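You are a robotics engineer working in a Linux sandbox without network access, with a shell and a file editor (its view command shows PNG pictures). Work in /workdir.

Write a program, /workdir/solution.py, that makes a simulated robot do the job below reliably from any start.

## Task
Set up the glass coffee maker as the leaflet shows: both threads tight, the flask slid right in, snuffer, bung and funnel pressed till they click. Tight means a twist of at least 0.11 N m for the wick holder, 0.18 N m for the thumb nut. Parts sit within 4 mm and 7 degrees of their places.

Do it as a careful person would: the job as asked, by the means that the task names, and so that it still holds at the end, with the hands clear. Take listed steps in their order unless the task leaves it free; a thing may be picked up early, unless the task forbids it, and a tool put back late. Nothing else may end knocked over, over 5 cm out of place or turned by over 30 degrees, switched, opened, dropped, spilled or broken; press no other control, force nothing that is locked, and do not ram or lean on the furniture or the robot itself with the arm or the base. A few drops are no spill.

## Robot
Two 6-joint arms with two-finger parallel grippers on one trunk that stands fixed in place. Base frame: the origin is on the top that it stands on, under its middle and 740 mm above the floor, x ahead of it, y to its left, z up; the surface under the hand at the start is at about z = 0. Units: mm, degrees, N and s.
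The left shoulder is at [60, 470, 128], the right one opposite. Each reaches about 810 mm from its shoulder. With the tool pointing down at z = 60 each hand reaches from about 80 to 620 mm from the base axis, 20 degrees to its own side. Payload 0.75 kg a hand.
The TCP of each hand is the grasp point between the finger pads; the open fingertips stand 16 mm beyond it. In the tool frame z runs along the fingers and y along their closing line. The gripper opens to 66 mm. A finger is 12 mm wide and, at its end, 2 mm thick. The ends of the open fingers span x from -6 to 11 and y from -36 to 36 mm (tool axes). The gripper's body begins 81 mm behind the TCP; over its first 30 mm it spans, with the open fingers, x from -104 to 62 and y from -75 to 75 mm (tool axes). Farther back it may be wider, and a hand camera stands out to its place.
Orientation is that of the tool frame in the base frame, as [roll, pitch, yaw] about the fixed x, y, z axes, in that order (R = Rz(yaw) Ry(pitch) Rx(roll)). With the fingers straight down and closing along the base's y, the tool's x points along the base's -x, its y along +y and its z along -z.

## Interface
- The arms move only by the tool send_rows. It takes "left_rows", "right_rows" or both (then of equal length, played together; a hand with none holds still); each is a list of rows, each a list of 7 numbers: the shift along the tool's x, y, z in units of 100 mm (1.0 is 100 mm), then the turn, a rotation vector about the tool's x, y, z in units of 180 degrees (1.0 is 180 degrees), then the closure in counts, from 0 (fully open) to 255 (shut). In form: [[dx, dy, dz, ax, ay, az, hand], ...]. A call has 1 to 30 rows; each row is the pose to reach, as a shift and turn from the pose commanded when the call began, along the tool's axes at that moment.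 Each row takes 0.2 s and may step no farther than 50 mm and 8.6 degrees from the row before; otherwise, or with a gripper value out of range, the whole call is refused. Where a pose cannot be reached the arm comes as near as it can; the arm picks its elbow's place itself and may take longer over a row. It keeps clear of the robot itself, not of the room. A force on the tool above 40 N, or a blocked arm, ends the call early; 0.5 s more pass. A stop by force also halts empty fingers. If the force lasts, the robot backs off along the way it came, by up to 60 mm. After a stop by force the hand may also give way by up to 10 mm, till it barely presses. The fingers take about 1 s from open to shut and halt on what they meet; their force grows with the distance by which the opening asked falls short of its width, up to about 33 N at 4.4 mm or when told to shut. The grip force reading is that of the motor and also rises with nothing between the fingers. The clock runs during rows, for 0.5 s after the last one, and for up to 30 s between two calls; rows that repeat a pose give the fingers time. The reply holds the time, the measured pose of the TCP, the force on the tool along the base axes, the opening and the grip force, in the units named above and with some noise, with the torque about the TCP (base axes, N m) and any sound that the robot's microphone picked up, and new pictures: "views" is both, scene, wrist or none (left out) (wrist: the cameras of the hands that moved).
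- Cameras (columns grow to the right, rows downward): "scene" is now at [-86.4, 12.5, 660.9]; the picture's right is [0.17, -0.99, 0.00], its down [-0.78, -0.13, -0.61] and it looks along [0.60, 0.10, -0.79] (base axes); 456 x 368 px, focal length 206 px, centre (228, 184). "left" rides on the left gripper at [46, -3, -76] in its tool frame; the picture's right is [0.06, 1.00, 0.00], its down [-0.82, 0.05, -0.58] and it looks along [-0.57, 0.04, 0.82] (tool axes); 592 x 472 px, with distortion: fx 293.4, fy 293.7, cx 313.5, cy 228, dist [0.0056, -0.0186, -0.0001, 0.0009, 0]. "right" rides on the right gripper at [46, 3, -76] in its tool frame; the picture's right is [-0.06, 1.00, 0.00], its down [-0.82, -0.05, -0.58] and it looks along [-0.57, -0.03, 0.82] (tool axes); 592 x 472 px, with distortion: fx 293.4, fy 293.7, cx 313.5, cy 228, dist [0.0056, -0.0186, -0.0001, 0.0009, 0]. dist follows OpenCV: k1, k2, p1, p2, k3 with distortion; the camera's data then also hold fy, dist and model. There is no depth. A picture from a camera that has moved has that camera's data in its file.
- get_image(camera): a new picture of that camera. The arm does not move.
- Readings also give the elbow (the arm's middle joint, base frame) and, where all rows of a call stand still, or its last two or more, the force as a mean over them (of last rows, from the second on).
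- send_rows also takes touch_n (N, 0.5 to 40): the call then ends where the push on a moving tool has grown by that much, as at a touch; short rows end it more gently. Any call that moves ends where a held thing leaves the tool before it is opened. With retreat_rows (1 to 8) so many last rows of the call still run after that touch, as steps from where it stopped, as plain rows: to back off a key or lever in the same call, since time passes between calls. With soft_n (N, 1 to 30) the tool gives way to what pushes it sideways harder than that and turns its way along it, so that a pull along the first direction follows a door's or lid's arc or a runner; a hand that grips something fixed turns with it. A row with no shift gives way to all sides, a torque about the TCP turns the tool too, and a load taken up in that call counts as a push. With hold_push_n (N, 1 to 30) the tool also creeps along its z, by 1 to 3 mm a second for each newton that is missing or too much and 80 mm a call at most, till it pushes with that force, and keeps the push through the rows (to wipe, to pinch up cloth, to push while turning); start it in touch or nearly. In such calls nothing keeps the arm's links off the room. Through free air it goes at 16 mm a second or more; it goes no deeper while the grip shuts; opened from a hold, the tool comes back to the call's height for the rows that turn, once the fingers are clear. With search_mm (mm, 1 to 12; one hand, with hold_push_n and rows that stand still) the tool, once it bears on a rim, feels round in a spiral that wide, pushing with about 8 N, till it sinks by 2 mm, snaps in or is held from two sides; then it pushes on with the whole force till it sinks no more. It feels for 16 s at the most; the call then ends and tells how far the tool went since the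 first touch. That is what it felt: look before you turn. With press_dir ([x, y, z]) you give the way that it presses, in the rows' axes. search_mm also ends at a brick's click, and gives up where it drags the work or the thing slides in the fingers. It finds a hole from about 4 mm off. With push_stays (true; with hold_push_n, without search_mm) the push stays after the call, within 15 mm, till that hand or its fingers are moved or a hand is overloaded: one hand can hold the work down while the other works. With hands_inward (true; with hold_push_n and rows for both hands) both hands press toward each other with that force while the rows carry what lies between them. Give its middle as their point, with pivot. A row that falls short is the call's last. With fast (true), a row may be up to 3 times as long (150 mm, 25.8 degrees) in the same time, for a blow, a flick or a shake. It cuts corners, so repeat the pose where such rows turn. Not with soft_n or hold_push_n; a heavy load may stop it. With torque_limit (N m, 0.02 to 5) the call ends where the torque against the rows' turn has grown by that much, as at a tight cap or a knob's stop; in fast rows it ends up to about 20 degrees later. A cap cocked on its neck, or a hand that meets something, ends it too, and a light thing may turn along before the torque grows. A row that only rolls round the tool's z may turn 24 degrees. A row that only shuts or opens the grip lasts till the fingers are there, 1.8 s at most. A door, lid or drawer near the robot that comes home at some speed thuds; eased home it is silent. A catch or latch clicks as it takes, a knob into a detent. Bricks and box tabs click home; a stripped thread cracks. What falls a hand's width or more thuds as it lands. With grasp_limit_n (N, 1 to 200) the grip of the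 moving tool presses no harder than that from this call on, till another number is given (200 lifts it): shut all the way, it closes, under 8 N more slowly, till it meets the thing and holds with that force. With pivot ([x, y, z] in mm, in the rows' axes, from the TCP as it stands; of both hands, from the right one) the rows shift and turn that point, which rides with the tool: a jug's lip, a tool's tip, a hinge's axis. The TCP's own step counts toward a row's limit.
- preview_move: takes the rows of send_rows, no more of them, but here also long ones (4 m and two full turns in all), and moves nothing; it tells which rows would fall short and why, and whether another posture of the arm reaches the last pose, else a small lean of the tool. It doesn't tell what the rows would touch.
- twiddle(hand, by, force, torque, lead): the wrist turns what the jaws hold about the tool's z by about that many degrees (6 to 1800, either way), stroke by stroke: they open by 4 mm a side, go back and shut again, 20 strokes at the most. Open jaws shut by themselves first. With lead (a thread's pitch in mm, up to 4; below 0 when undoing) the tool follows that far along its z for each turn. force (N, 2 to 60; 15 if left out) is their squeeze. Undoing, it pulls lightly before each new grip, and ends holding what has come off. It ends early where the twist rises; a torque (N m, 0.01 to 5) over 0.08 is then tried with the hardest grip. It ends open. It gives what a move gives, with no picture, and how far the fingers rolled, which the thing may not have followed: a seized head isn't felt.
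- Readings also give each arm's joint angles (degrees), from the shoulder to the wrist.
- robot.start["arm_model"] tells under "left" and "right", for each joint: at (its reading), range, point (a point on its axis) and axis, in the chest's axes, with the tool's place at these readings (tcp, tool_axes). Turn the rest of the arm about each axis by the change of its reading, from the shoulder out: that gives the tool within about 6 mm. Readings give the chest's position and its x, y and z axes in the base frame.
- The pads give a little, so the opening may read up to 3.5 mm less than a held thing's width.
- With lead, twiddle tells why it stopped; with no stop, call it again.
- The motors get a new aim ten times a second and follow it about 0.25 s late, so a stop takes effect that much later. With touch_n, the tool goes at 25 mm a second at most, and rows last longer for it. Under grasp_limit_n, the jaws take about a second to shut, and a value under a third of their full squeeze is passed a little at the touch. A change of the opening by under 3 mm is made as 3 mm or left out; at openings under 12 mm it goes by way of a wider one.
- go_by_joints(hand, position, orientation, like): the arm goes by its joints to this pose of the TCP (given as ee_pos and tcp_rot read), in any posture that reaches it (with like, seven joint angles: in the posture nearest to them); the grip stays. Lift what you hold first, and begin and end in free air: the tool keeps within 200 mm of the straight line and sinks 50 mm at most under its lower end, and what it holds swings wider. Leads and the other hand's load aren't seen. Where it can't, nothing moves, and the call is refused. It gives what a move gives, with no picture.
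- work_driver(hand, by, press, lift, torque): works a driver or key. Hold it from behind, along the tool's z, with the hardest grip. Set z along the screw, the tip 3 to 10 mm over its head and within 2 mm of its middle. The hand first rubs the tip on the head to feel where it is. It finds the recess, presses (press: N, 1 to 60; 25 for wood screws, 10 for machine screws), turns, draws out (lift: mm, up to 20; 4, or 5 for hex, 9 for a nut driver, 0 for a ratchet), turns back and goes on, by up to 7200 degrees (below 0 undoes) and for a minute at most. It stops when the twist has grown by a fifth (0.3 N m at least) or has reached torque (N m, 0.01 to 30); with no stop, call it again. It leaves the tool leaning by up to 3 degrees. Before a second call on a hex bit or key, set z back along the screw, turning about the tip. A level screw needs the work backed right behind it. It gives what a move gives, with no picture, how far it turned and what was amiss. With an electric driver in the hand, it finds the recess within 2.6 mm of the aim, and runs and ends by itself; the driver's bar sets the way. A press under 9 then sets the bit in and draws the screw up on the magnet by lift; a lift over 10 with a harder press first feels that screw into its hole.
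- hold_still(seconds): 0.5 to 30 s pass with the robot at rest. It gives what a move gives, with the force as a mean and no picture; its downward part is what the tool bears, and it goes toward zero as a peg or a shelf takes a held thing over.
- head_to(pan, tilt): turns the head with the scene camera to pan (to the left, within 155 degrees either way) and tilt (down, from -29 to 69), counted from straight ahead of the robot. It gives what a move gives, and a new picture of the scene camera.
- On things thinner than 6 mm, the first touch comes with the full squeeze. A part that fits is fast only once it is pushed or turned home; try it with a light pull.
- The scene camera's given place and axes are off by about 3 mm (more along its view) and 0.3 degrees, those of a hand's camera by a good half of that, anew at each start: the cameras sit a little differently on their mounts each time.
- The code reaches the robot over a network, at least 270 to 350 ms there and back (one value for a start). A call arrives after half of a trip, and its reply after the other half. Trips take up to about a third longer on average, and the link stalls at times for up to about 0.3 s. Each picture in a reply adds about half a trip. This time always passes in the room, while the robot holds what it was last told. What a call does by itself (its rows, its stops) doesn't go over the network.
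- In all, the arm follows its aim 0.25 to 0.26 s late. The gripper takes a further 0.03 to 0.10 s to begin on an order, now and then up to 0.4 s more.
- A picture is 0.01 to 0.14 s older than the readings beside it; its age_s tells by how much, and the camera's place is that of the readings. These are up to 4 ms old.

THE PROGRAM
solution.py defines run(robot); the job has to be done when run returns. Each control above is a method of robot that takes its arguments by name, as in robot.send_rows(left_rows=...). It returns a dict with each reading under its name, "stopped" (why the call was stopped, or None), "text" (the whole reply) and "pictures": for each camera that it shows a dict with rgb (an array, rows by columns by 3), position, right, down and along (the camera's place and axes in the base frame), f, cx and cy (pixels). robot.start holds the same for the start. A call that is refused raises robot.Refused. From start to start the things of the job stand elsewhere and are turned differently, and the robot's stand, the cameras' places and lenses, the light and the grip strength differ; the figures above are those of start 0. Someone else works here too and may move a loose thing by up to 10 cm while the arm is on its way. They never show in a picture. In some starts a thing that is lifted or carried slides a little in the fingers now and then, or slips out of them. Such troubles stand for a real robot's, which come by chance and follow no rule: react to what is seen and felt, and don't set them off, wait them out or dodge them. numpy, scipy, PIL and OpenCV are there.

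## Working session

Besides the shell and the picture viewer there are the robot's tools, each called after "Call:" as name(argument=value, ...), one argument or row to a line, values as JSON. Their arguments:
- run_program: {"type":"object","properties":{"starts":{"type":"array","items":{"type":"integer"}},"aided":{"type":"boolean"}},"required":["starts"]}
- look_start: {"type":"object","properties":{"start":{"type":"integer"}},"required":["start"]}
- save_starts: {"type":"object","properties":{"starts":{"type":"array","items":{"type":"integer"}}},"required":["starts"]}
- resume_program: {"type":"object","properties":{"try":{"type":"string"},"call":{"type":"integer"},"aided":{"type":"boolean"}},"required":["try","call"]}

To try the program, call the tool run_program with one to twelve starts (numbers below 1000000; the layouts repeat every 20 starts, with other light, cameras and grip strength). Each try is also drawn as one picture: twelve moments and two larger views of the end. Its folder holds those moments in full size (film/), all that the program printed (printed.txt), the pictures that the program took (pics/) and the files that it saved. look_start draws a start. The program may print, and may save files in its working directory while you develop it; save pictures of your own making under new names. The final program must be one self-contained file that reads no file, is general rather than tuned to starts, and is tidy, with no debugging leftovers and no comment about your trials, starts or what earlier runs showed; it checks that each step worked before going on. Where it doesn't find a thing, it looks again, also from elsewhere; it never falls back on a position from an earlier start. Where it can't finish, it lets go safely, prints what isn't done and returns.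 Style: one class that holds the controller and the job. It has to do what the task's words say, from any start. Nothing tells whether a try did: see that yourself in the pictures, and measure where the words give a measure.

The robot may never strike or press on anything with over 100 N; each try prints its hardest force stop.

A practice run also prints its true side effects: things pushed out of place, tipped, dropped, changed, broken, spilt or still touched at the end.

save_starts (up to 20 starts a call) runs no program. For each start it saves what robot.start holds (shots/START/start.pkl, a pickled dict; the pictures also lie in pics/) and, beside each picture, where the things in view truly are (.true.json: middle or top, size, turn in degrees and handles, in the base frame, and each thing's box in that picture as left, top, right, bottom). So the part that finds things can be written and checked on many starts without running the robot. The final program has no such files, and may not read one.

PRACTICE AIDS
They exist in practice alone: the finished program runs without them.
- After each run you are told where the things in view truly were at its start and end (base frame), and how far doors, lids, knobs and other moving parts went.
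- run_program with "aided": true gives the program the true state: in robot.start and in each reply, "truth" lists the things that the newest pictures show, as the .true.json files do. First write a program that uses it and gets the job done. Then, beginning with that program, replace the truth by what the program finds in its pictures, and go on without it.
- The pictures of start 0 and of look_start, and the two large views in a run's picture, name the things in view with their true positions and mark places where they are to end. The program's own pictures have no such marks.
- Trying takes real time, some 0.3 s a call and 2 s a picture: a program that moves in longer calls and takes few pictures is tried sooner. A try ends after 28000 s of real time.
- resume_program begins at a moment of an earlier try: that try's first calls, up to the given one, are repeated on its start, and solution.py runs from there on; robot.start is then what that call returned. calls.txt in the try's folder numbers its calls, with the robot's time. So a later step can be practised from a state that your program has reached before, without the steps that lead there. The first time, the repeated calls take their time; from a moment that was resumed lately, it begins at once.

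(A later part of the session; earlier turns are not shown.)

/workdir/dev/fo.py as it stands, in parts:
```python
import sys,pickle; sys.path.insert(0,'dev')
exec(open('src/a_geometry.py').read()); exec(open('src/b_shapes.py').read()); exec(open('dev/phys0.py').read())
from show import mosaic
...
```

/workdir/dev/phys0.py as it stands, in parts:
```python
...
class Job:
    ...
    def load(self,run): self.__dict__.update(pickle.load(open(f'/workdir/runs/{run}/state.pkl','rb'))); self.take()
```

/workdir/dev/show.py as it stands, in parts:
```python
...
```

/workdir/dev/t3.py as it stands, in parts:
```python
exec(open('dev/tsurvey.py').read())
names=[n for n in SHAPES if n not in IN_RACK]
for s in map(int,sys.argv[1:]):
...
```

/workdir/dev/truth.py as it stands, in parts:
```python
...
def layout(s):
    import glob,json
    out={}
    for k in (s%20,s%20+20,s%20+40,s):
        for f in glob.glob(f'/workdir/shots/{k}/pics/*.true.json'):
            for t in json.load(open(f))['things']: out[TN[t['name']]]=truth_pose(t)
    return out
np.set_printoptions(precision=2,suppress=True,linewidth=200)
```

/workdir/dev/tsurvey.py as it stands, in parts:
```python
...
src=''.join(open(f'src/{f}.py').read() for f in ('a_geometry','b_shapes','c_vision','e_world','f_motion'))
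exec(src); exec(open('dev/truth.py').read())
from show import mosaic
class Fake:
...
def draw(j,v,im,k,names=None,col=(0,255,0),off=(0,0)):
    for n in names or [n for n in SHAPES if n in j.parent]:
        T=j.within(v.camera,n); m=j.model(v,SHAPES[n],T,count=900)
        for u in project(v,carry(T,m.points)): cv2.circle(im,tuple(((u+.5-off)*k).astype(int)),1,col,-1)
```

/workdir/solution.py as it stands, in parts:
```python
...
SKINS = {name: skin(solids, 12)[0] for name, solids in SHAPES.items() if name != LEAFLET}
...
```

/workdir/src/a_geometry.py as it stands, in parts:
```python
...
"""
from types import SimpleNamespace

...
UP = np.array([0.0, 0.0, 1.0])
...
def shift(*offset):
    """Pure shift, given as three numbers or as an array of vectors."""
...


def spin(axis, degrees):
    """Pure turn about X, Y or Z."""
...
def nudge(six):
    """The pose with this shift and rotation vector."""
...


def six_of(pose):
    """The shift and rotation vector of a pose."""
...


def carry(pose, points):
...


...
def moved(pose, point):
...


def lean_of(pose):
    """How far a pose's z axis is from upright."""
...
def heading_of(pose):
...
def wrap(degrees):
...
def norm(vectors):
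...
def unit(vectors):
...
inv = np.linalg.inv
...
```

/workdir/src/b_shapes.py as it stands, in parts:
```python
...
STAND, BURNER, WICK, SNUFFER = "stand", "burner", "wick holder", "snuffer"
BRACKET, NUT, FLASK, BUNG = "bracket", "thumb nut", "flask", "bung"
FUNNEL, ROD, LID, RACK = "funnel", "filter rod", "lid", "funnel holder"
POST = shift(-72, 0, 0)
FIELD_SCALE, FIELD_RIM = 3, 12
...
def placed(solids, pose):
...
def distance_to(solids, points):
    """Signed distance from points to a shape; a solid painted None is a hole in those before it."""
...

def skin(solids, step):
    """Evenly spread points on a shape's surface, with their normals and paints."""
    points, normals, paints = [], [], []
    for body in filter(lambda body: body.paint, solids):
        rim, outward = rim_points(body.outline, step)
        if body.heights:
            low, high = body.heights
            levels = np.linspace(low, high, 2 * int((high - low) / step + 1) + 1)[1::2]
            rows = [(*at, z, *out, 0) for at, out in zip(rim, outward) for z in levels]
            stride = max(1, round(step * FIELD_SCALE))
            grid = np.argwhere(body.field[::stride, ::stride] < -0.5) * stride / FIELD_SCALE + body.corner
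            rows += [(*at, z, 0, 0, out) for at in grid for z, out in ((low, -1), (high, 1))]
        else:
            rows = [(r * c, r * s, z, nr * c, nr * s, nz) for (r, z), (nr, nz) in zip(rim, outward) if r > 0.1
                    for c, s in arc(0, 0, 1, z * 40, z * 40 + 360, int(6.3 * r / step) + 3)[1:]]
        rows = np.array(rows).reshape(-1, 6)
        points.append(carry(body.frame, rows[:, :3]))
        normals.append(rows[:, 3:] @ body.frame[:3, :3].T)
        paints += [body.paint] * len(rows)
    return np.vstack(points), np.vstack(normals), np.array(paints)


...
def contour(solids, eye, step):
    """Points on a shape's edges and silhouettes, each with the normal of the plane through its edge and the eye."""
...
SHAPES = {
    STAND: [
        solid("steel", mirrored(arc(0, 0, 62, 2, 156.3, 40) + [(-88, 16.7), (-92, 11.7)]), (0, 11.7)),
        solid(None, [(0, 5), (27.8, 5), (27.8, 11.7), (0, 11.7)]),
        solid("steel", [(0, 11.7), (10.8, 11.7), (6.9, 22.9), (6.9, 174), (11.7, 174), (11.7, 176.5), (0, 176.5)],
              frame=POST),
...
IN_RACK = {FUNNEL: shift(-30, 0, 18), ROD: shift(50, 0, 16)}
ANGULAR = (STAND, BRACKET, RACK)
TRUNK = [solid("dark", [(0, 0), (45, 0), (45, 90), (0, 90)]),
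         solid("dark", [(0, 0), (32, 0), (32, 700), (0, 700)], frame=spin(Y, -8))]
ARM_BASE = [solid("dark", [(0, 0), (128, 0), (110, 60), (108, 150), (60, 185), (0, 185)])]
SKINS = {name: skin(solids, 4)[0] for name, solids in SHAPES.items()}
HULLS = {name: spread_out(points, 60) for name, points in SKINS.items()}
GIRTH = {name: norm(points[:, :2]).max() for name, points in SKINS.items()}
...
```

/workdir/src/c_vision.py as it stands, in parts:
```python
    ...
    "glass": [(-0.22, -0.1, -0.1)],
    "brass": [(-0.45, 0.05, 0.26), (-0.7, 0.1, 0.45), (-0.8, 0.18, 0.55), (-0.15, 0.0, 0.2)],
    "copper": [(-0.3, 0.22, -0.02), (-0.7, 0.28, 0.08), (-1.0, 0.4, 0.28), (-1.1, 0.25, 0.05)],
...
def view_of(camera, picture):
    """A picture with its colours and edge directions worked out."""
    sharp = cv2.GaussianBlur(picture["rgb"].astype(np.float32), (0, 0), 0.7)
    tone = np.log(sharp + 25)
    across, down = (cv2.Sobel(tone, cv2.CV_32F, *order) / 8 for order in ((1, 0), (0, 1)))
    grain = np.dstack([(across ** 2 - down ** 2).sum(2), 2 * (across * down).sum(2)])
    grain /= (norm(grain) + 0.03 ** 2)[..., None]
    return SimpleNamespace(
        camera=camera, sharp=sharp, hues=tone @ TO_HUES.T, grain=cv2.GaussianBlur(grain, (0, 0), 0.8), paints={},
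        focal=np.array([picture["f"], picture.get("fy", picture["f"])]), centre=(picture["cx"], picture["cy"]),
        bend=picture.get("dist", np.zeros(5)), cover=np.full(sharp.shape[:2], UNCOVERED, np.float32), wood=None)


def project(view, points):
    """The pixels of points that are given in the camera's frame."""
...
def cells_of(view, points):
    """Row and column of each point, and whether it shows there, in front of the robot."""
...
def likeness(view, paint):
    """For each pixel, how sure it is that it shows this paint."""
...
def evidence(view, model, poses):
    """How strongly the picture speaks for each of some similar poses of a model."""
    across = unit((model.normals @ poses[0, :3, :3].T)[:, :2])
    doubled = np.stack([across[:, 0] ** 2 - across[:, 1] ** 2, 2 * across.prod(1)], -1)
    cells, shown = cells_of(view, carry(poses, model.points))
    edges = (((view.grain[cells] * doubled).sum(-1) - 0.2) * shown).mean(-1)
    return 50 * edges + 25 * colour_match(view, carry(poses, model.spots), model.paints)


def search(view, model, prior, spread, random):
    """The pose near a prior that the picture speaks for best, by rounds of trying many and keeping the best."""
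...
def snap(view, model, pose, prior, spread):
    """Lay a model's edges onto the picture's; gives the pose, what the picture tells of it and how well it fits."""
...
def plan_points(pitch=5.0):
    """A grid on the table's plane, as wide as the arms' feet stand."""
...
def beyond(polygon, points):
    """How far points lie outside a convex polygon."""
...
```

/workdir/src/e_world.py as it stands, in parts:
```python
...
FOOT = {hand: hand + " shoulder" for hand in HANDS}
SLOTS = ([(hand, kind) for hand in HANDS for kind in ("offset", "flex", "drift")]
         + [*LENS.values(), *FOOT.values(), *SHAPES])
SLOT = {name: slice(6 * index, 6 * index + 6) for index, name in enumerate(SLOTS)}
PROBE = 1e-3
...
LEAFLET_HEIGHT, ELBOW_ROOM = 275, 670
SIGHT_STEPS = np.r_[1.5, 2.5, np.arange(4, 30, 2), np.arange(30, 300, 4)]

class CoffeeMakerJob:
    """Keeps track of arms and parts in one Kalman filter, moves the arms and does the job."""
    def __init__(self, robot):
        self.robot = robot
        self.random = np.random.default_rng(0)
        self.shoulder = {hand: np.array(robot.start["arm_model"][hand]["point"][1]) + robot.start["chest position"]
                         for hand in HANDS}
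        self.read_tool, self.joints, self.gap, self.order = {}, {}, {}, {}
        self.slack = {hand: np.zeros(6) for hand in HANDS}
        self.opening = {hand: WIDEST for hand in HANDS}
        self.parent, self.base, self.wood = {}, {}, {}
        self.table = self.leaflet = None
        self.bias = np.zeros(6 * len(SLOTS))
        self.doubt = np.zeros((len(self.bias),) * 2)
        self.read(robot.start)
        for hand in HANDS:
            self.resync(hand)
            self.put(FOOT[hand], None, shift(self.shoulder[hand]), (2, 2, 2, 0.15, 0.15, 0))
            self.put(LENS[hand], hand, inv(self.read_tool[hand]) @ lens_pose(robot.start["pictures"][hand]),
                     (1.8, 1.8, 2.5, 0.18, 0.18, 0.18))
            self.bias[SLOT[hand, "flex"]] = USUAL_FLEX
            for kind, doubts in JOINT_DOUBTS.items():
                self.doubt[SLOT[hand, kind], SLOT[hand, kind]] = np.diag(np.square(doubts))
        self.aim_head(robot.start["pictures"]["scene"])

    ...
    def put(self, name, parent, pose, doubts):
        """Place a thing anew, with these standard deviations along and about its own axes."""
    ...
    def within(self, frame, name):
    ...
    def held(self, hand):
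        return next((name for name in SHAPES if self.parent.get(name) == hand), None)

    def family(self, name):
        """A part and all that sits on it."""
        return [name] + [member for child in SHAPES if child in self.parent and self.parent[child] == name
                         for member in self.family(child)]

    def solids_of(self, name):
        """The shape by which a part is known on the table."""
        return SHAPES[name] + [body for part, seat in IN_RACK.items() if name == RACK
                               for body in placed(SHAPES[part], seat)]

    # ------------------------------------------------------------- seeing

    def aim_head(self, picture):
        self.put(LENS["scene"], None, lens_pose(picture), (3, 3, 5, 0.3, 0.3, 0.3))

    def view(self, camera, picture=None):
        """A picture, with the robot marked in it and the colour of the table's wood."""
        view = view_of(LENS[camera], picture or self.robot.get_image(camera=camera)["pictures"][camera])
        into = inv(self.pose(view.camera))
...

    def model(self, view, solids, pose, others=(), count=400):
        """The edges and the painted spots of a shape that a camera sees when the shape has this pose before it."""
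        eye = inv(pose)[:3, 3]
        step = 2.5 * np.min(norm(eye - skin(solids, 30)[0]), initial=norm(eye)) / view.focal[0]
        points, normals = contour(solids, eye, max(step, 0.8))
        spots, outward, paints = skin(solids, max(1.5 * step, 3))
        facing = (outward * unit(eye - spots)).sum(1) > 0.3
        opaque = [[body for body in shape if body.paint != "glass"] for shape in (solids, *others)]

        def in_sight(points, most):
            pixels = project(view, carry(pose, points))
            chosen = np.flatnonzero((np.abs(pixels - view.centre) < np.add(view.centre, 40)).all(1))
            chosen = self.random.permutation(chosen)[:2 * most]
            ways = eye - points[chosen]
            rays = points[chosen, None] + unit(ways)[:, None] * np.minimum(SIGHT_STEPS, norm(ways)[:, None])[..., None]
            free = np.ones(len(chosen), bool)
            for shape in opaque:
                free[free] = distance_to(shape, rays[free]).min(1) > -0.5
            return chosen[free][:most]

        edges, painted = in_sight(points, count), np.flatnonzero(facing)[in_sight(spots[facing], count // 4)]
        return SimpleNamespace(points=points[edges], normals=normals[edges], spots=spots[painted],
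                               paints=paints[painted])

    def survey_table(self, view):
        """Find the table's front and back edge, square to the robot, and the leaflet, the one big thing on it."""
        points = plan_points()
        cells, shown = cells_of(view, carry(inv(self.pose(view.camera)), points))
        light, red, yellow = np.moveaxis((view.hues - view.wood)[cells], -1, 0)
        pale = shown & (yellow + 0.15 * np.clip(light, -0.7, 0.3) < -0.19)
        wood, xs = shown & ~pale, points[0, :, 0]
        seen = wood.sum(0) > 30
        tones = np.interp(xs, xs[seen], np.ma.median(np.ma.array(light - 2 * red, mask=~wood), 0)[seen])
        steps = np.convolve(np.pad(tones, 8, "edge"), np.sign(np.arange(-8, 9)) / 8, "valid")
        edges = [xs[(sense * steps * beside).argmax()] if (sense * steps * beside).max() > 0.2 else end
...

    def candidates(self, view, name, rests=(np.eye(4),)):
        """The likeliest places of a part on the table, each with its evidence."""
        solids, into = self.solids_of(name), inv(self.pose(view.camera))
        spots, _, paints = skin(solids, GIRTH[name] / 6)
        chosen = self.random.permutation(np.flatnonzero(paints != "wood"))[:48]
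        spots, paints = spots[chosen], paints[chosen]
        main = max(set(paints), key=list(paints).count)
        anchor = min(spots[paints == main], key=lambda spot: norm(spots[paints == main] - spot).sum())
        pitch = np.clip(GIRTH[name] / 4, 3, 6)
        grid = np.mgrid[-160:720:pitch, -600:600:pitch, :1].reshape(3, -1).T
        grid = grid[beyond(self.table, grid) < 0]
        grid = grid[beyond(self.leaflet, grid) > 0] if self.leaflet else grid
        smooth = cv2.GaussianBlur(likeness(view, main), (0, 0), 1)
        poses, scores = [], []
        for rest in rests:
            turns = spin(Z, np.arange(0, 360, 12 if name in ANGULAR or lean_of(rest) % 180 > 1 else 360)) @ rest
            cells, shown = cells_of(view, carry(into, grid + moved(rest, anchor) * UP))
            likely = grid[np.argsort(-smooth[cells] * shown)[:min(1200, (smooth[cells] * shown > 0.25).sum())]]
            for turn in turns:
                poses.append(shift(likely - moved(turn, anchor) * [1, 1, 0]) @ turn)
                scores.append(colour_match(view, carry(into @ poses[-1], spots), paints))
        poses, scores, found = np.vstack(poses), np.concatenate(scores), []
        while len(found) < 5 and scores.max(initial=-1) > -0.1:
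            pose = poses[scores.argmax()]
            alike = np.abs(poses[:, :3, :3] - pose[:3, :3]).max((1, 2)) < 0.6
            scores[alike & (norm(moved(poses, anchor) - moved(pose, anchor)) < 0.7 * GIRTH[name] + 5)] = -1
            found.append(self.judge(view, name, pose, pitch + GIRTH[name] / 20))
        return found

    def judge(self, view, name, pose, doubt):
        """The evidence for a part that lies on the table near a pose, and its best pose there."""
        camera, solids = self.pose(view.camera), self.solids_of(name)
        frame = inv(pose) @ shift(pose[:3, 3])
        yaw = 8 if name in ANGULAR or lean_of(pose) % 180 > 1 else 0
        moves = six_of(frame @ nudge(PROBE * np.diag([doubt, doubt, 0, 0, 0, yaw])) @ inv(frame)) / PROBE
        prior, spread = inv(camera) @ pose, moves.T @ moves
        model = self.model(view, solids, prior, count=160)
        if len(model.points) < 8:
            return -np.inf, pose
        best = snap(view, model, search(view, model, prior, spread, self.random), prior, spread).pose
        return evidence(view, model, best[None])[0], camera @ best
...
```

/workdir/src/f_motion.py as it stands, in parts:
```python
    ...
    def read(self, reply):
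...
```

View /workdir/pics/a.png

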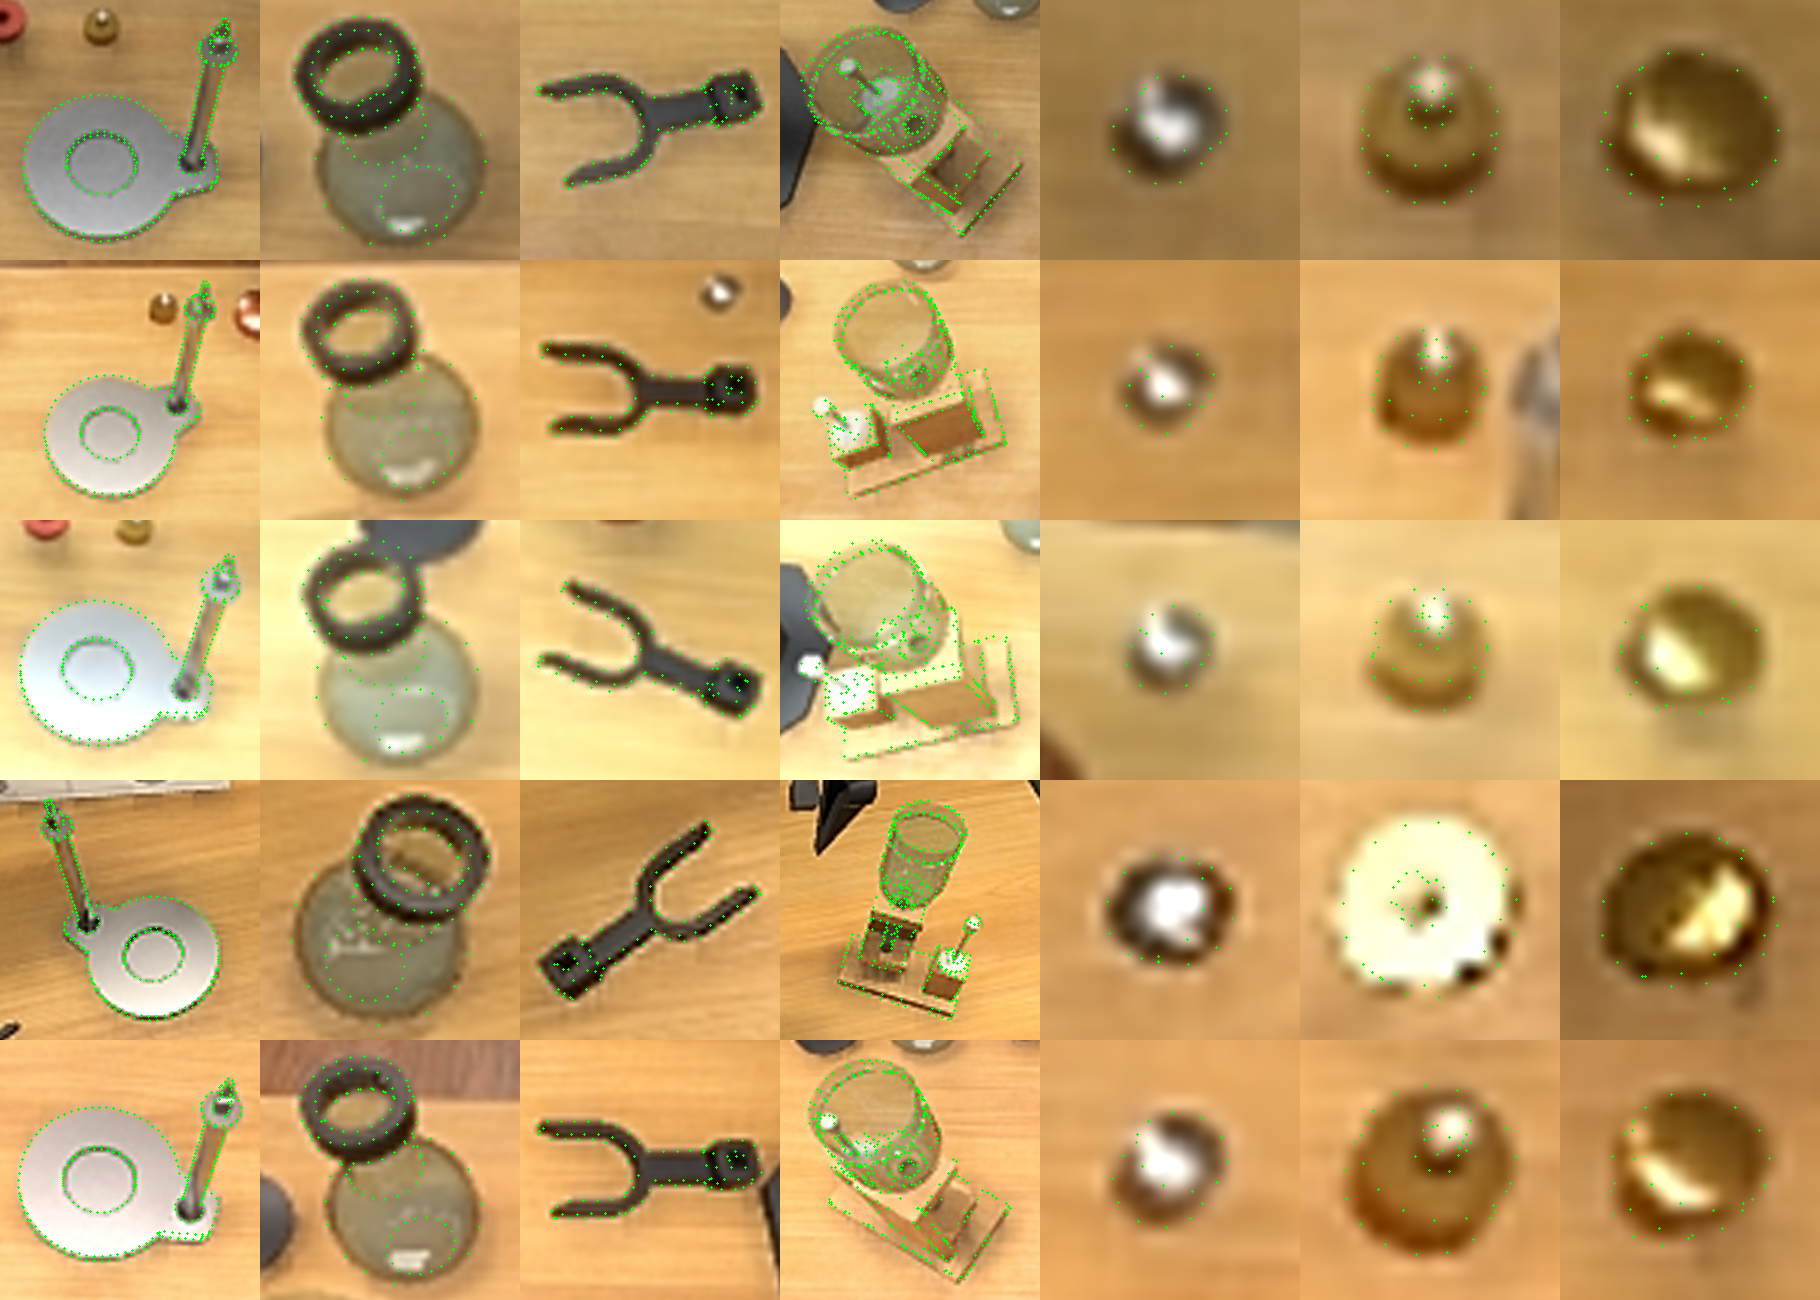

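```bash
cd /workdir; python3 - <<'EOF'
p='src/b_shapes.py'; s=open(p).read()
s=s.replace("ANGULAR = (STAND, BRACKET, RACK)\n","""ANGULAR = (STAND, BRACKET, RACK, FULL_RACK)
SHAPES[FULL_RACK] = SHAPES[RACK] + [body for name, seat in IN_RACK.items() for body in placed(SHAPES[name], seat)]
""")
s=s.replace('FUNNEL, ROD, LID, RACK = "funnel", "filter rod", "lid", "funnel holder"\n','''FUNNEL, ROD, LID, RACK, FULL_RACK = "funnel", "filter rod", "lid", "funnel holder", "holder with funnel and rod"
THINGS = (STAND, BURNER, WICK, SNUFFER, BRACKET, NUT, FLASK, BUNG, FUNNEL, ROD, LID, RACK)
''')
s=s.replace('''def skin(solids, step):
    """Evenly spread points on a shape's surface, with their normals and paints."""
    points, normals, paints = [], [], []
    for body in filter(lambda body: body.paint, solids):''','''@cache
def skin(name, step):
    """Evenly spread points on a thing's surface, with their normals and paints."""
    points, normals, paints = [], [], []
    for body in filter(lambda body: body.paint, SHAPES[name]):''')
s=s.replace("SKINS = {name: skin(solids, 4)[0] for name, solids in SHAPES.items()}","SKINS = {name: skin(name, 4)[0] for name in SHAPES}")
open(p,'w').write(s)
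p='src/a_geometry.py'; s=open(p).read()
s=s.replace("from types import","from functools import cache\nfrom types import")
open(p,'w').write(s)
p='src/c_vision.py'; s=open(p).read()
s=s.replace('''    """How strongly the picture speaks for each of some similar poses of a model."""
    across = unit((model.normals @ poses[0, :3, :3].T)[:, :2])
    doubled = np.stack([across[:, 0] ** 2 - across[:, 1] ** 2, 2 * across.prod(1)], -1)
    cells, shown = cells_of(view, carry(poses, model.points))
    edges = (((view.grain[cells] * doubled).sum(-1) - 0.2) * shown).mean(-1)
''','''    """How strongly the picture speaks for each of some poses of a model."""
    across = (poses[:, 0, :3] + 1j * poses[:, 1, :3]) @ model.normals.T
    cells, shown = cells_of(view, carry(poses, model.points))
    edges = (((view.grain[cells] * across.conj() / across).real - 0.2) * shown).sum(-1) / max(len(model.points), 8)
''')
s=s.replace("grain=cv2.GaussianBlur(grain, (0, 0), 0.8), paints={},","paints={},\n        grain=cv2.GaussianBlur(grain, (0, 0), 0.8).view(np.complex64)[..., 0],")
s=s.replace("(-0.8, 0.18, 0.55), (-0.15, 0.0, 0.2)],","(-0.8, 0.18, 0.55), (-0.15, 0.0, 0.2), (0.3, -0.18, -0.2)],")
open(p,'w').write(s)
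p='src/e_world.py'; s=open(p).read()
s=s.replace("*FOOT.values(), *SHAPES])","*FOOT.values(), *THINGS])")
s=s.replace("for name in SHAPES if self.parent.get(name) == hand","for name in THINGS if self.parent.get(name) == hand")
s=s.replace("for child in SHAPES if child in self.parent and self.parent[child] == name\n                         for member","for child in THINGS if self.parent.get(child) == name for member")
a=s.index('    def solids_of'); b=s.index('    # ------------------------------------------------------------- seeing')
s=s[:a]+s[b:]
a=s.index('    def model'); b=s.index('    def survey_table')
s=s[:a]+'''    def model(self, view, name, pose, others=(), count=400):
        """The edges and the painted spots of a thing that a camera sees when the thing has this pose before it."""
        eye = inv(pose)[:3, 3]
        step = max(2.5 * norm(eye - HULLS[name]).min() / view.focal[0], 0.8)
        points, normals = contour(SHAPES[name], eye, min(step, GIRTH[name] / 3))
        spots, outward, paints = skin(name, 4)
        facing = np.flatnonzero((outward * unit(eye - spots)).sum(1) > 0.3)
        opaque = [[body for body in shape if body.paint != "glass"] for shape in (SHAPES[name], *others)]

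        def in_sight(points, most):
            pixels = project(view, carry(pose, points))
            chosen = np.flatnonzero((np.abs(pixels - view.centre) < np.add(view.centre, 60)).all(1))
            chosen = self.random.permutation(chosen)[:2 * most]
            ways = eye - points[chosen]
            rays = points[chosen, None] + unit(ways)[:, None] * np.minimum(SIGHT_STEPS, norm(ways)[:, None])[..., None]
            free = np.ones(len(chosen), bool)
            for shape in opaque:
                free[free] = distance_to(shape, rays[free]).min(1) > -0.5
            return chosen[free][:most]

        edges, painted = in_sight(points, count), facing[in_sight(spots[facing], 20 + count // 5)]
        return SimpleNamespace(points=points[edges], normals=normals[edges], spots=spots[painted],
                               paints=paints[painted])

'''+s[b:]
a=s.index('    def candidates')
s=s[:a]+'''    def candidates(self, view, name, rests=(np.eye(4),)):
        """The likeliest places of a thing on the table, each with its evidence."""
        into = inv(self.pose(view.camera))
        pitch = np.clip(GIRTH[name] / 5, 2.5, 6)
        grid = plan_points(pitch).reshape(-1, 3)
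        grid = grid[beyond(self.table, grid) < 0]
        grid = grid[beyond(self.leaflet, grid) > 10] if self.leaflet else grid
        anchor, paint = ANCHORS[name]
        telling = cv2.GaussianBlur(likeness(view, paint), (0, 0), 0.8)
        poses = []
        for rest in rests:
            turns = spin(Z, np.arange(0, 360, 10 if name in ANGULAR or lean_of(rest) % 180 > 1 else 360)) @ rest
            cells, shown = cells_of(view, carry(into, grid + moved(rest, anchor) * UP))
            likely = grid[shown & (telling[cells] > 0.08)]
            likely = self.random.permutation(likely)[:60000 // len(turns)]
            poses += [shift(likely - moved(turn, anchor) * [1, 1, 0]) @ turn for turn in turns]
        poses = np.vstack(poses)
        eyes = inv(into @ poses)[:, :3, 3]
        aspects = np.unique(np.round(unit(eyes) * 3), axis=0, return_inverse=True)[1].ravel()
        scores, found = np.zeros(len(poses)), []
        for aspect in set(aspects):
            own = np.flatnonzero(aspects == aspect)
            model = self.model(view, name, into @ poses[own[norm(eyes[own] - eyes[own].mean(0)).argmin()]], count=50)
            scores[own] = np.concatenate([evidence(view, model, into @ poses[own[first:first + 2000]])
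                                          for first in range(0, len(own), 2000)])
        while len(found) < 8 and scores.max(initial=0) > 0:
            pose = poses[scores.argmax()]
            alike = np.abs(poses[:, :3, :3] - pose[:3, :3]).max((1, 2)) < 0.3
            scores[alike & (norm(moved(poses, anchor) - moved(pose, anchor)) < 0.2 * GIRTH[name] + 12)] = 0
            found.append(self.judge(view, name, pose, pitch))
        return found

    def judge(self, view, name, pose, doubt):
        """The evidence for a thing that lies on the table near a pose, and its best pose there."""
        camera, frame = self.pose(view.camera), inv(pose) @ shift(pose[:3, 3])
        yaw = 6 if name in ANGULAR or lean_of(pose) % 180 > 1 else 0
        moves = six_of(frame @ nudge(PROBE * np.diag([doubt, doubt, 0, 0, 0, yaw])) @ inv(frame)) / PROBE
        prior, spread = inv(camera) @ pose, moves.T @ moves
        model = self.model(view, name, prior, count=200)
        if len(model.points) < 8:
            return -np.inf, pose
        best = snap(view, model, search(view, model, prior, spread, self.random), prior, spread).pose
        return evidence(view, model, best[None])[0], camera @ best
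'''
s=s.replace("SIGHT_STEPS =","""ANCHORS = {STAND: ((0, 0, 6), "steel"), BURNER: ((0, 0, 20), "copper"), WICK: ((0, 0, 10), "brass"),
           SNUFFER: ((0, 0, 14), "steel"), BRACKET: ((0, 0, 14), "dark"), NUT: ((0, 0, 16), "brass"),
           FLASK: ((0, 0, 36), "glass"), BUNG: ((0, 0, 18), "red"), FUNNEL: ((0, 0, 160), "glass"),
           ROD: ((0, 0, 48), "white"), LID: ((0, 0, 10), "dark"), FULL_RACK: ((-30, 0, 170), "glass")}
SIGHT_STEPS =""")
open(p,'w').write(s)
p='src/f_motion.py'; s=open(p).read()
s=s.replace("for name in SHAPES\n","for name in THINGS\n")
open(p,'w').write(s)
p='dev/truth.py'; s=open(p).read()
s=s.replace("    return out\n","""    if RACK not in out and ROD in out: out[RACK]=shift(out[FUNNEL][:3,3]*[1,1,0])@spin(Z,np.degrees(np.arctan2(*(out[ROD]-out[FUNNEL])[1::-1,3])))@shift(30,0,0)
    if RACK in out: out[FULL_RACK]=out[RACK]
    return out
""")
open(p,'w').write(s)
EOF
sed -i 's/if n not in IN_RACK\]/if n not in (*IN_RACK,RACK)]/' dev/t3.py; sed -i 's/j.model(v,SHAPES\[n\],T/j.model(v,n,T/' dev/tsurvey.py
export OMP_NUM_THREADS=1; python3 dev/t3.py 1 2 3 5 6 7 8 9 17 21 22
```

```text
 1 stan  35/ 22  burn  30/  9  wick  -9/ 25! snuf  -9/ 24! thum  32/ 32! bung  27/  7  flas  31/  6  lid  46/ 26  brac  28/ 17  hold  -9/ 15! 6.2
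 2 stan  33/ 17  burn  25/ 18  wick  22/ 15  snuf  -9/ 36! thum  28/ 30! bung  27/ -0  flas  20/  2  lid  41/ 16  brac  29/  7  hold  13/  9  4.4
 3 stan  31/ 22  burn  25/ 15  wick  16/ 26! snuf  -9/ 27! thum  30/ 28  bung  27/ -9  flas  25/  3  lid  45/ 18  brac  21/ 10  hold  -9/  7! 4.3
 5 stan  35/ 19  burn  23/ -3  wick  23/ 15  snuf  -9/ 31! thum  28/ 31! bung  30/ -9  flas  28/  4  lid  42/ 25  brac  28/ 10  hold  -9/ 18! 4.7
 6 stan  32/ 23  burn  27/ 19  wick  18/ 28! snuf  -9/ 25! thum  25/ 34! bung  27/  7  flas  26/  5  lid  43/ 19  brac  23/  9  hold  -9/ 11! 4.2
 7 stan  35/ 21  burn  25/  5  wick  15/ 27! snuf  -9/ 33! thum  30/ 32! bung  36/ 20  flas  29/ 14  lid  42/ 27  brac  39/ 11  hold  24/ 14  4.1
 8 stan  34/ 20  burn  27/ 23  wick  22/ 19  snuf  -9/ 28! thum  33/ 35! bung  31/ -9  flas  25/  3  lid  44/ 22  brac  28/  4  hold  13/ 14! 3.9
 9 stan  32/ 15  burn  30/ 10  wick  -9/ 18! snuf  -9/ 32! thum  23/ 23  bung  24/ -1  flas  27/  7  lid  35/ 15  brac  19/ 17  hold  17/  8  4.7
17 stan  35/ 21  burn  25/ 19  wick  29/ 21  snuf  31/ 32! thum  32/ 44! bung  38/ -9  flas  31/  9  lid  38/ 30  brac  31/  9  hold  20/ 16  5.4
21 stan  30/ 19  burn  27/  9  wick  -9/ 24! snuf  -9/ 27! thum  33/ 30  bung  27/ -2  flas  32/  3  lid  42/ 22  brac  29/ 13  hold  16/  9  5.6
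22 stan  37/ 20  burn  28/ 14  wick  26/ 15  snuf  -9/ 33! thum  25/ 30! bung  34/ -9  flas  31/  6  lid  47/ 21  brac  33/ 12  hold  15/ 14  6.4
```

```bash
cd /workdir; python3 - <<'EOF'
p='src/e_world.py'; s=open(p).read()
s+='''
    def blot(self, view, name):
        """Let the patch of a picture that a known thing explains count for nothing else."""
        pixels = project(view, carry(self.within(view.camera, name), SKINS[name])).round().astype(int)
        size = int(5 * view.focal[0] / norm(self.within(view.camera, name)[:3, 3])) // 2 + 1
        for pixel in pixels[(np.abs(pixels) < 1000).all(1)]:
            cv2.circle(view.cover, pixel.tolist(), size, 0, -1)

    def find(self, view, names):
        """Place those of some things that a picture shows on the table, the surest first."""
        for known in THINGS:
            if known in self.parent:
                self.blot(view, known)
        finds = [(score, name, pose) for name in names for score, pose in self.candidates(view, name)]
        while finds:
            score, name, pose = max(finds, key=lambda find: find[0])
            print('    find',name,round(score),pose[:2,3].round(),[round(f[0]) for f in finds if f[1]==name]) if DEBUG else 0
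            if score < 6:
                return
            if name == FULL_RACK:
                self.put(RACK, None, pose, (7, 7, 0.3, 0.2, 0.2, 5))
                for part, seat in IN_RACK.items():
                    self.put(part, RACK, seat, (1, 1, 0.5, 0.7, 0.7, 0))
            else:
                self.put(name, None, pose, (7, 7, 0.3, 0.2, 0.2, 4 * (name in ANGULAR)))
            for known in self.family(RACK if name == FULL_RACK else name):
                self.blot(view, known)
            finds = [(self.judge(view, other, at, 1)[0] if norm((at - pose)[:2, 3]) < 250 else score, other, at)
                     for score, other, at in finds if other != name and score > 6]
'''
s=s.replace('FULL_RACK: ((-30, 0, 170), "glass")','FULL_RACK: ((-30, 0, 150), "glass")')
open(p,'w').write(s)
EOF
echo "DEBUG=False" >> dev/truth.py
cat > dev/t5.py <<'EOF'
exec(open('dev/tsurvey.py').read())
DEBUG=len(sys.argv)<4
for s in map(int,sys.argv[1:]):
    t0=time.time(); f=Fake(s); j=CoffeeMakerJob(f); v=j.view('scene',f.start['pictures']['scene']); j.survey_table(v); L=layout(s); out=[]
    for g in ((STAND,LID,FLASK,BUNG,BURNER,BRACKET),(FULL_RACK,),(NUT,WICK,SNUFFER)): j.find(v,g)
    for n in THINGS:
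        if n in IN_RACK or n not in L: continue
        if n not in j.parent: out.append(n+' missing'); continue
        d=norm((j.pose(n)-L[n])[:2,3]); a=abs(wrap(heading_of(j.pose(n))-heading_of(L[n])))*(n in ANGULAR)
        if d>11 or a>6: out.append(f'{n} {d:.0f} {a:.0f}'+''.join(' =='+m for m in L if norm((j.pose(n)-L[m])[:2,3])<12))
    print(f'{s:2}',out,round(time.time()-t0,1),flush=True)
EOF
export OMP_NUM_THREADS=1; (python3 dev/t5.py $(seq 0 29) > /tmp/a &  python3 dev/t5.py $(seq 30 59) > /tmp/b; wait); paste /tmp/a /tmp/b | column -t -s$'\t' | cut -c1-220
```

```text
Traceback (most recent call last):
  File "/workdir/dev/t5.py", line 4, in <module>
    t0=time.time(); f=Fake(s); j=CoffeeMakerJob(f); v=j.view('scene',f.start['pictures']['scene']); j.survey_table(v); L=layout(s); out=[]
                                                                                                                         ~~~~~~^^^
  File "<string>", line 10, in layout
  File "<string>", line 3, in truth_pose
KeyError: 'vinegar cruet'
Traceback (most recent call last):
  File "/workdir/dev/t5.py", line 4, in <module>
    t0=time.time(); f=Fake(s); j=CoffeeMakerJob(f); v=j.view('scene',f.start['pictures']['scene']); j.survey_table(v); L=layout(s); out=[]
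                                                                                                                         ~~~~~~^^^
  File "<string>", line 10, in layout
  File "<string>", line 3, in truth_pose
KeyError: 'vinegar cruet'
bash: column: command not found
```

```bash
cd /workdir; python3 - <<'EOF'
import json,glob,collections
seen=collections.defaultdict(set)
for f in glob.glob('shots/*/pics/*.true.json'):
    for t in json.load(open(f))['things']:
        if not any(k in t['name'] for k in('stand','burner','wick','snuffer','bracket','nut','flask','bung','funnel','rod','leaflet')): seen[t['name']].add((int(f.split('/')[1])%20,*t['centre'],*t['size']))
for k,v in seen.items(): print(k,sorted(v))
EOF
sed -i "s/\['things'\]: out\[TN/['things']:\n                if t['name'] in TN: out[TN/" dev/truth.py
export OMP_NUM_THREADS=1; (python3 dev/t5.py $(seq 0 29) > /tmp/a &  python3 dev/t5.py $(seq 30 59) > /tmp/b; wait); cat /tmp/a /tmp/b | grep -v '\[\]'
```

```text
vinegar cruet [(4, 250.0, 1005.0, 59.0, 50.0, 50.0, 118.0)]
 0 ['wick holder missing', 'snuffer 343 0', 'flask missing', 'lid 877 0', 'funnel holder 6 8 ==funnel holder ==holder with funnel and rod'] 6.1
 2 ['wick holder 161 0', 'snuffer 438 0', 'thumb nut 151 0 ==wick holder'] 4.4
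 3 ['snuffer 543 0'] 4.6
 4 ['wick holder 344 0 ==thumb nut', 'snuffer 456 0', 'thumb nut 789 0', 'flask missing', 'bung missing', 'lid 11 0 ==lid', 'funnel holder missing'] 4.5
 5 ['wick holder 238 0 ==thumb nut', 'thumb nut 237 0 ==wick holder', 'funnel holder 37 70'] 4.5
 6 ['wick holder 283 0 ==thumb nut', 'thumb nut 291 0 ==wick holder'] 4.8
 7 ['snuffer 672 0'] 4.5
 8 ['snuffer 415 0'] 4.3
 9 ['wick holder 492 0', 'snuffer 498 0'] 5.1
10 ['snuffer 507 0', 'flask 518 0'] 6.1
11 ['wick holder 244 0', 'snuffer 562 0', 'thumb nut 241 0 ==wick holder'] 4.4
12 ['wick holder 181 0', 'thumb nut 172 0 ==wick holder', 'funnel holder 13 5'] 4.6
13 ['funnel holder 35 80'] 4.5
14 ['wick holder 196 0 ==thumb nut', 'thumb nut 196 0 ==wick holder'] 5.1
15 ['snuffer 695 0'] 4.5
16 ['wick holder 321 0 ==thumb nut', 'snuffer 552 0', 'thumb nut 323 0 ==wick holder'] 4.8
17 ['wick holder 213 0 ==thumb nut', 'thumb nut 212 0 ==wick holder'] 4.9
18 ['wick holder missing', 'snuffer 616 0', 'lid 12 0 ==lid'] 5.1
19 ['snuffer 627 0', 'funnel holder 14 34'] 4.7
20 ['wick holder 461 0', 'snuffer 364 0', 'bracket 383 70', 'flask missing', 'bung missing'] 4.8
21 ['wick holder 480 0', 'snuffer 422 0'] 5.4
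22 ['wick holder 156 0 ==thumb nut', 'snuffer 515 0', 'thumb nut 154 0 ==wick holder'] 6.7
23 ['wick holder 310 0 ==thumb nut', 'thumb nut 308 0 ==wick holder'] 5.3
24 ['wick holder 339 0 ==thumb nut', 'snuffer 474 0 ==flask', 'thumb nut 790 0', 'flask 675 0', 'bung missing', 'funnel holder missing'] 4.5
25 ['wick holder 236 0 ==thumb nut', 'snuffer 642 0', 'thumb nut 240 0 ==wick holder', 'funnel holder 37 76'] 5.5
26 ['wick holder 294 0 ==thumb nut', 'thumb nut 281 0 ==wick holder'] 4.7
27 ['snuffer 704 0'] 5.3
29 ['wick holder 457 0', 'snuffer 499 0', 'thumb nut 375 0'] 4.5
30 ['snuffer 621 0', 'flask missing', 'bung missing', 'funnel holder 32 4'] 4.1
31 ['wick holder 240 0 ==thumb nut', 'thumb nut 243 0 ==wick holder'] 5.4
32 ['funnel holder 8 9 ==funnel holder ==holder with funnel and rod'] 5.3
33 ['funnel holder 12 10 ==funnel holder ==holder with funnel and rod'] 7.0
34 ['wick holder 188 0 ==thumb nut', 'thumb nut 198 0 ==wick holder'] 4.9
35 ['wick holder 258 0', 'snuffer 588 0', 'thumb nut 250 0 ==wick holder'] 4.6
36 ['wick holder 319 0 ==thumb nut', 'thumb nut 324 0 ==wick holder'] 4.8
37 ['stand 7 15 ==stand', 'wick holder 224 0', 'thumb nut 204 0 ==wick holder'] 5.1
38 ['snuffer 555 0'] 4.3
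39 ['wick holder 299 0 ==thumb nut', 'thumb nut 300 0 ==wick holder', 'funnel holder 35 78'] 4.7
40 ['wick holder missing', 'snuffer 338 0', 'bracket 380 67', 'flask missing', 'lid 12 0'] 5.4
41 ['wick holder 475 0', 'snuffer 408 0'] 5.2
42 ['wick holder 155 0 ==thumb nut', 'thumb nut 156 0 ==wick holder'] 4.6
43 ['stand 13 1', 'burner 16 0', 'wick holder 313 0', 'snuffer 14 0', 'bracket 13 1', 'thumb nut 308 0 ==wick holder', 'flask 14 0', 'bung 13 0'] 4.7
44 ['wick holder 520 0', 'snuffer missing', 'lid 18 0', 'funnel holder 838 130'] 5.4
45 ['wick holder 237 0 ==thumb nut', 'thumb nut 238 0 ==wick holder'] 5.2
46 ['wick holder 696 0', 'snuffer 650 0', 'thumb nut 288 0 ==wick holder'] 4.6
47 ['wick holder 368 0 ==thumb nut', 'snuffer missing', 'thumb nut 362 0 ==wick holder'] 4.8
48 ['wick holder 191 0 ==thumb nut', 'thumb nut 187 0 ==wick holder'] 4.5
49 ['wick holder 453 0', 'snuffer 496 0'] 4.6
50 ['stand 12 3 ==stand', 'burner 13 0', 'wick holder 461 0', 'snuffer 1149 0', 'thumb nut 11 0 ==thumb nut', 'flask missing'] 5.9
51 ['wick holder 240 0 ==thumb nut', 'snuffer 541 0', 'thumb nut 241 0 ==wick holder'] 6.1
52 ['wick holder 180 0 ==thumb nut', 'thumb nut 173 0 ==wick holder'] 5.4
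53 ['stand 8 11 ==stand', 'snuffer 655 0', 'lid 12 0', 'funnel holder 5 15 ==funnel holder ==holder with funnel and rod'] 5.9
54 ['wick holder 195 0 ==thumb nut', 'thumb nut 194 0 ==wick holder', 'funnel holder 2 6 ==funnel holder ==holder with funnel and rod'] 4.6
55 ['snuffer 484 0'] 4.6
56 ['wick holder 471 0', 'snuffer 394 0', 'thumb nut 317 0 ==wick holder'] 4.8
57 ['burner missing', 'wick holder 218 0 ==thumb nut', 'snuffer 98 0 ==burner', 'thumb nut 209 0 ==wick holder'] 5.1
59 ['wick holder 295 0 ==thumb nut', 'snuffer 595 0', 'thumb nut 304 0'] 4.8
```

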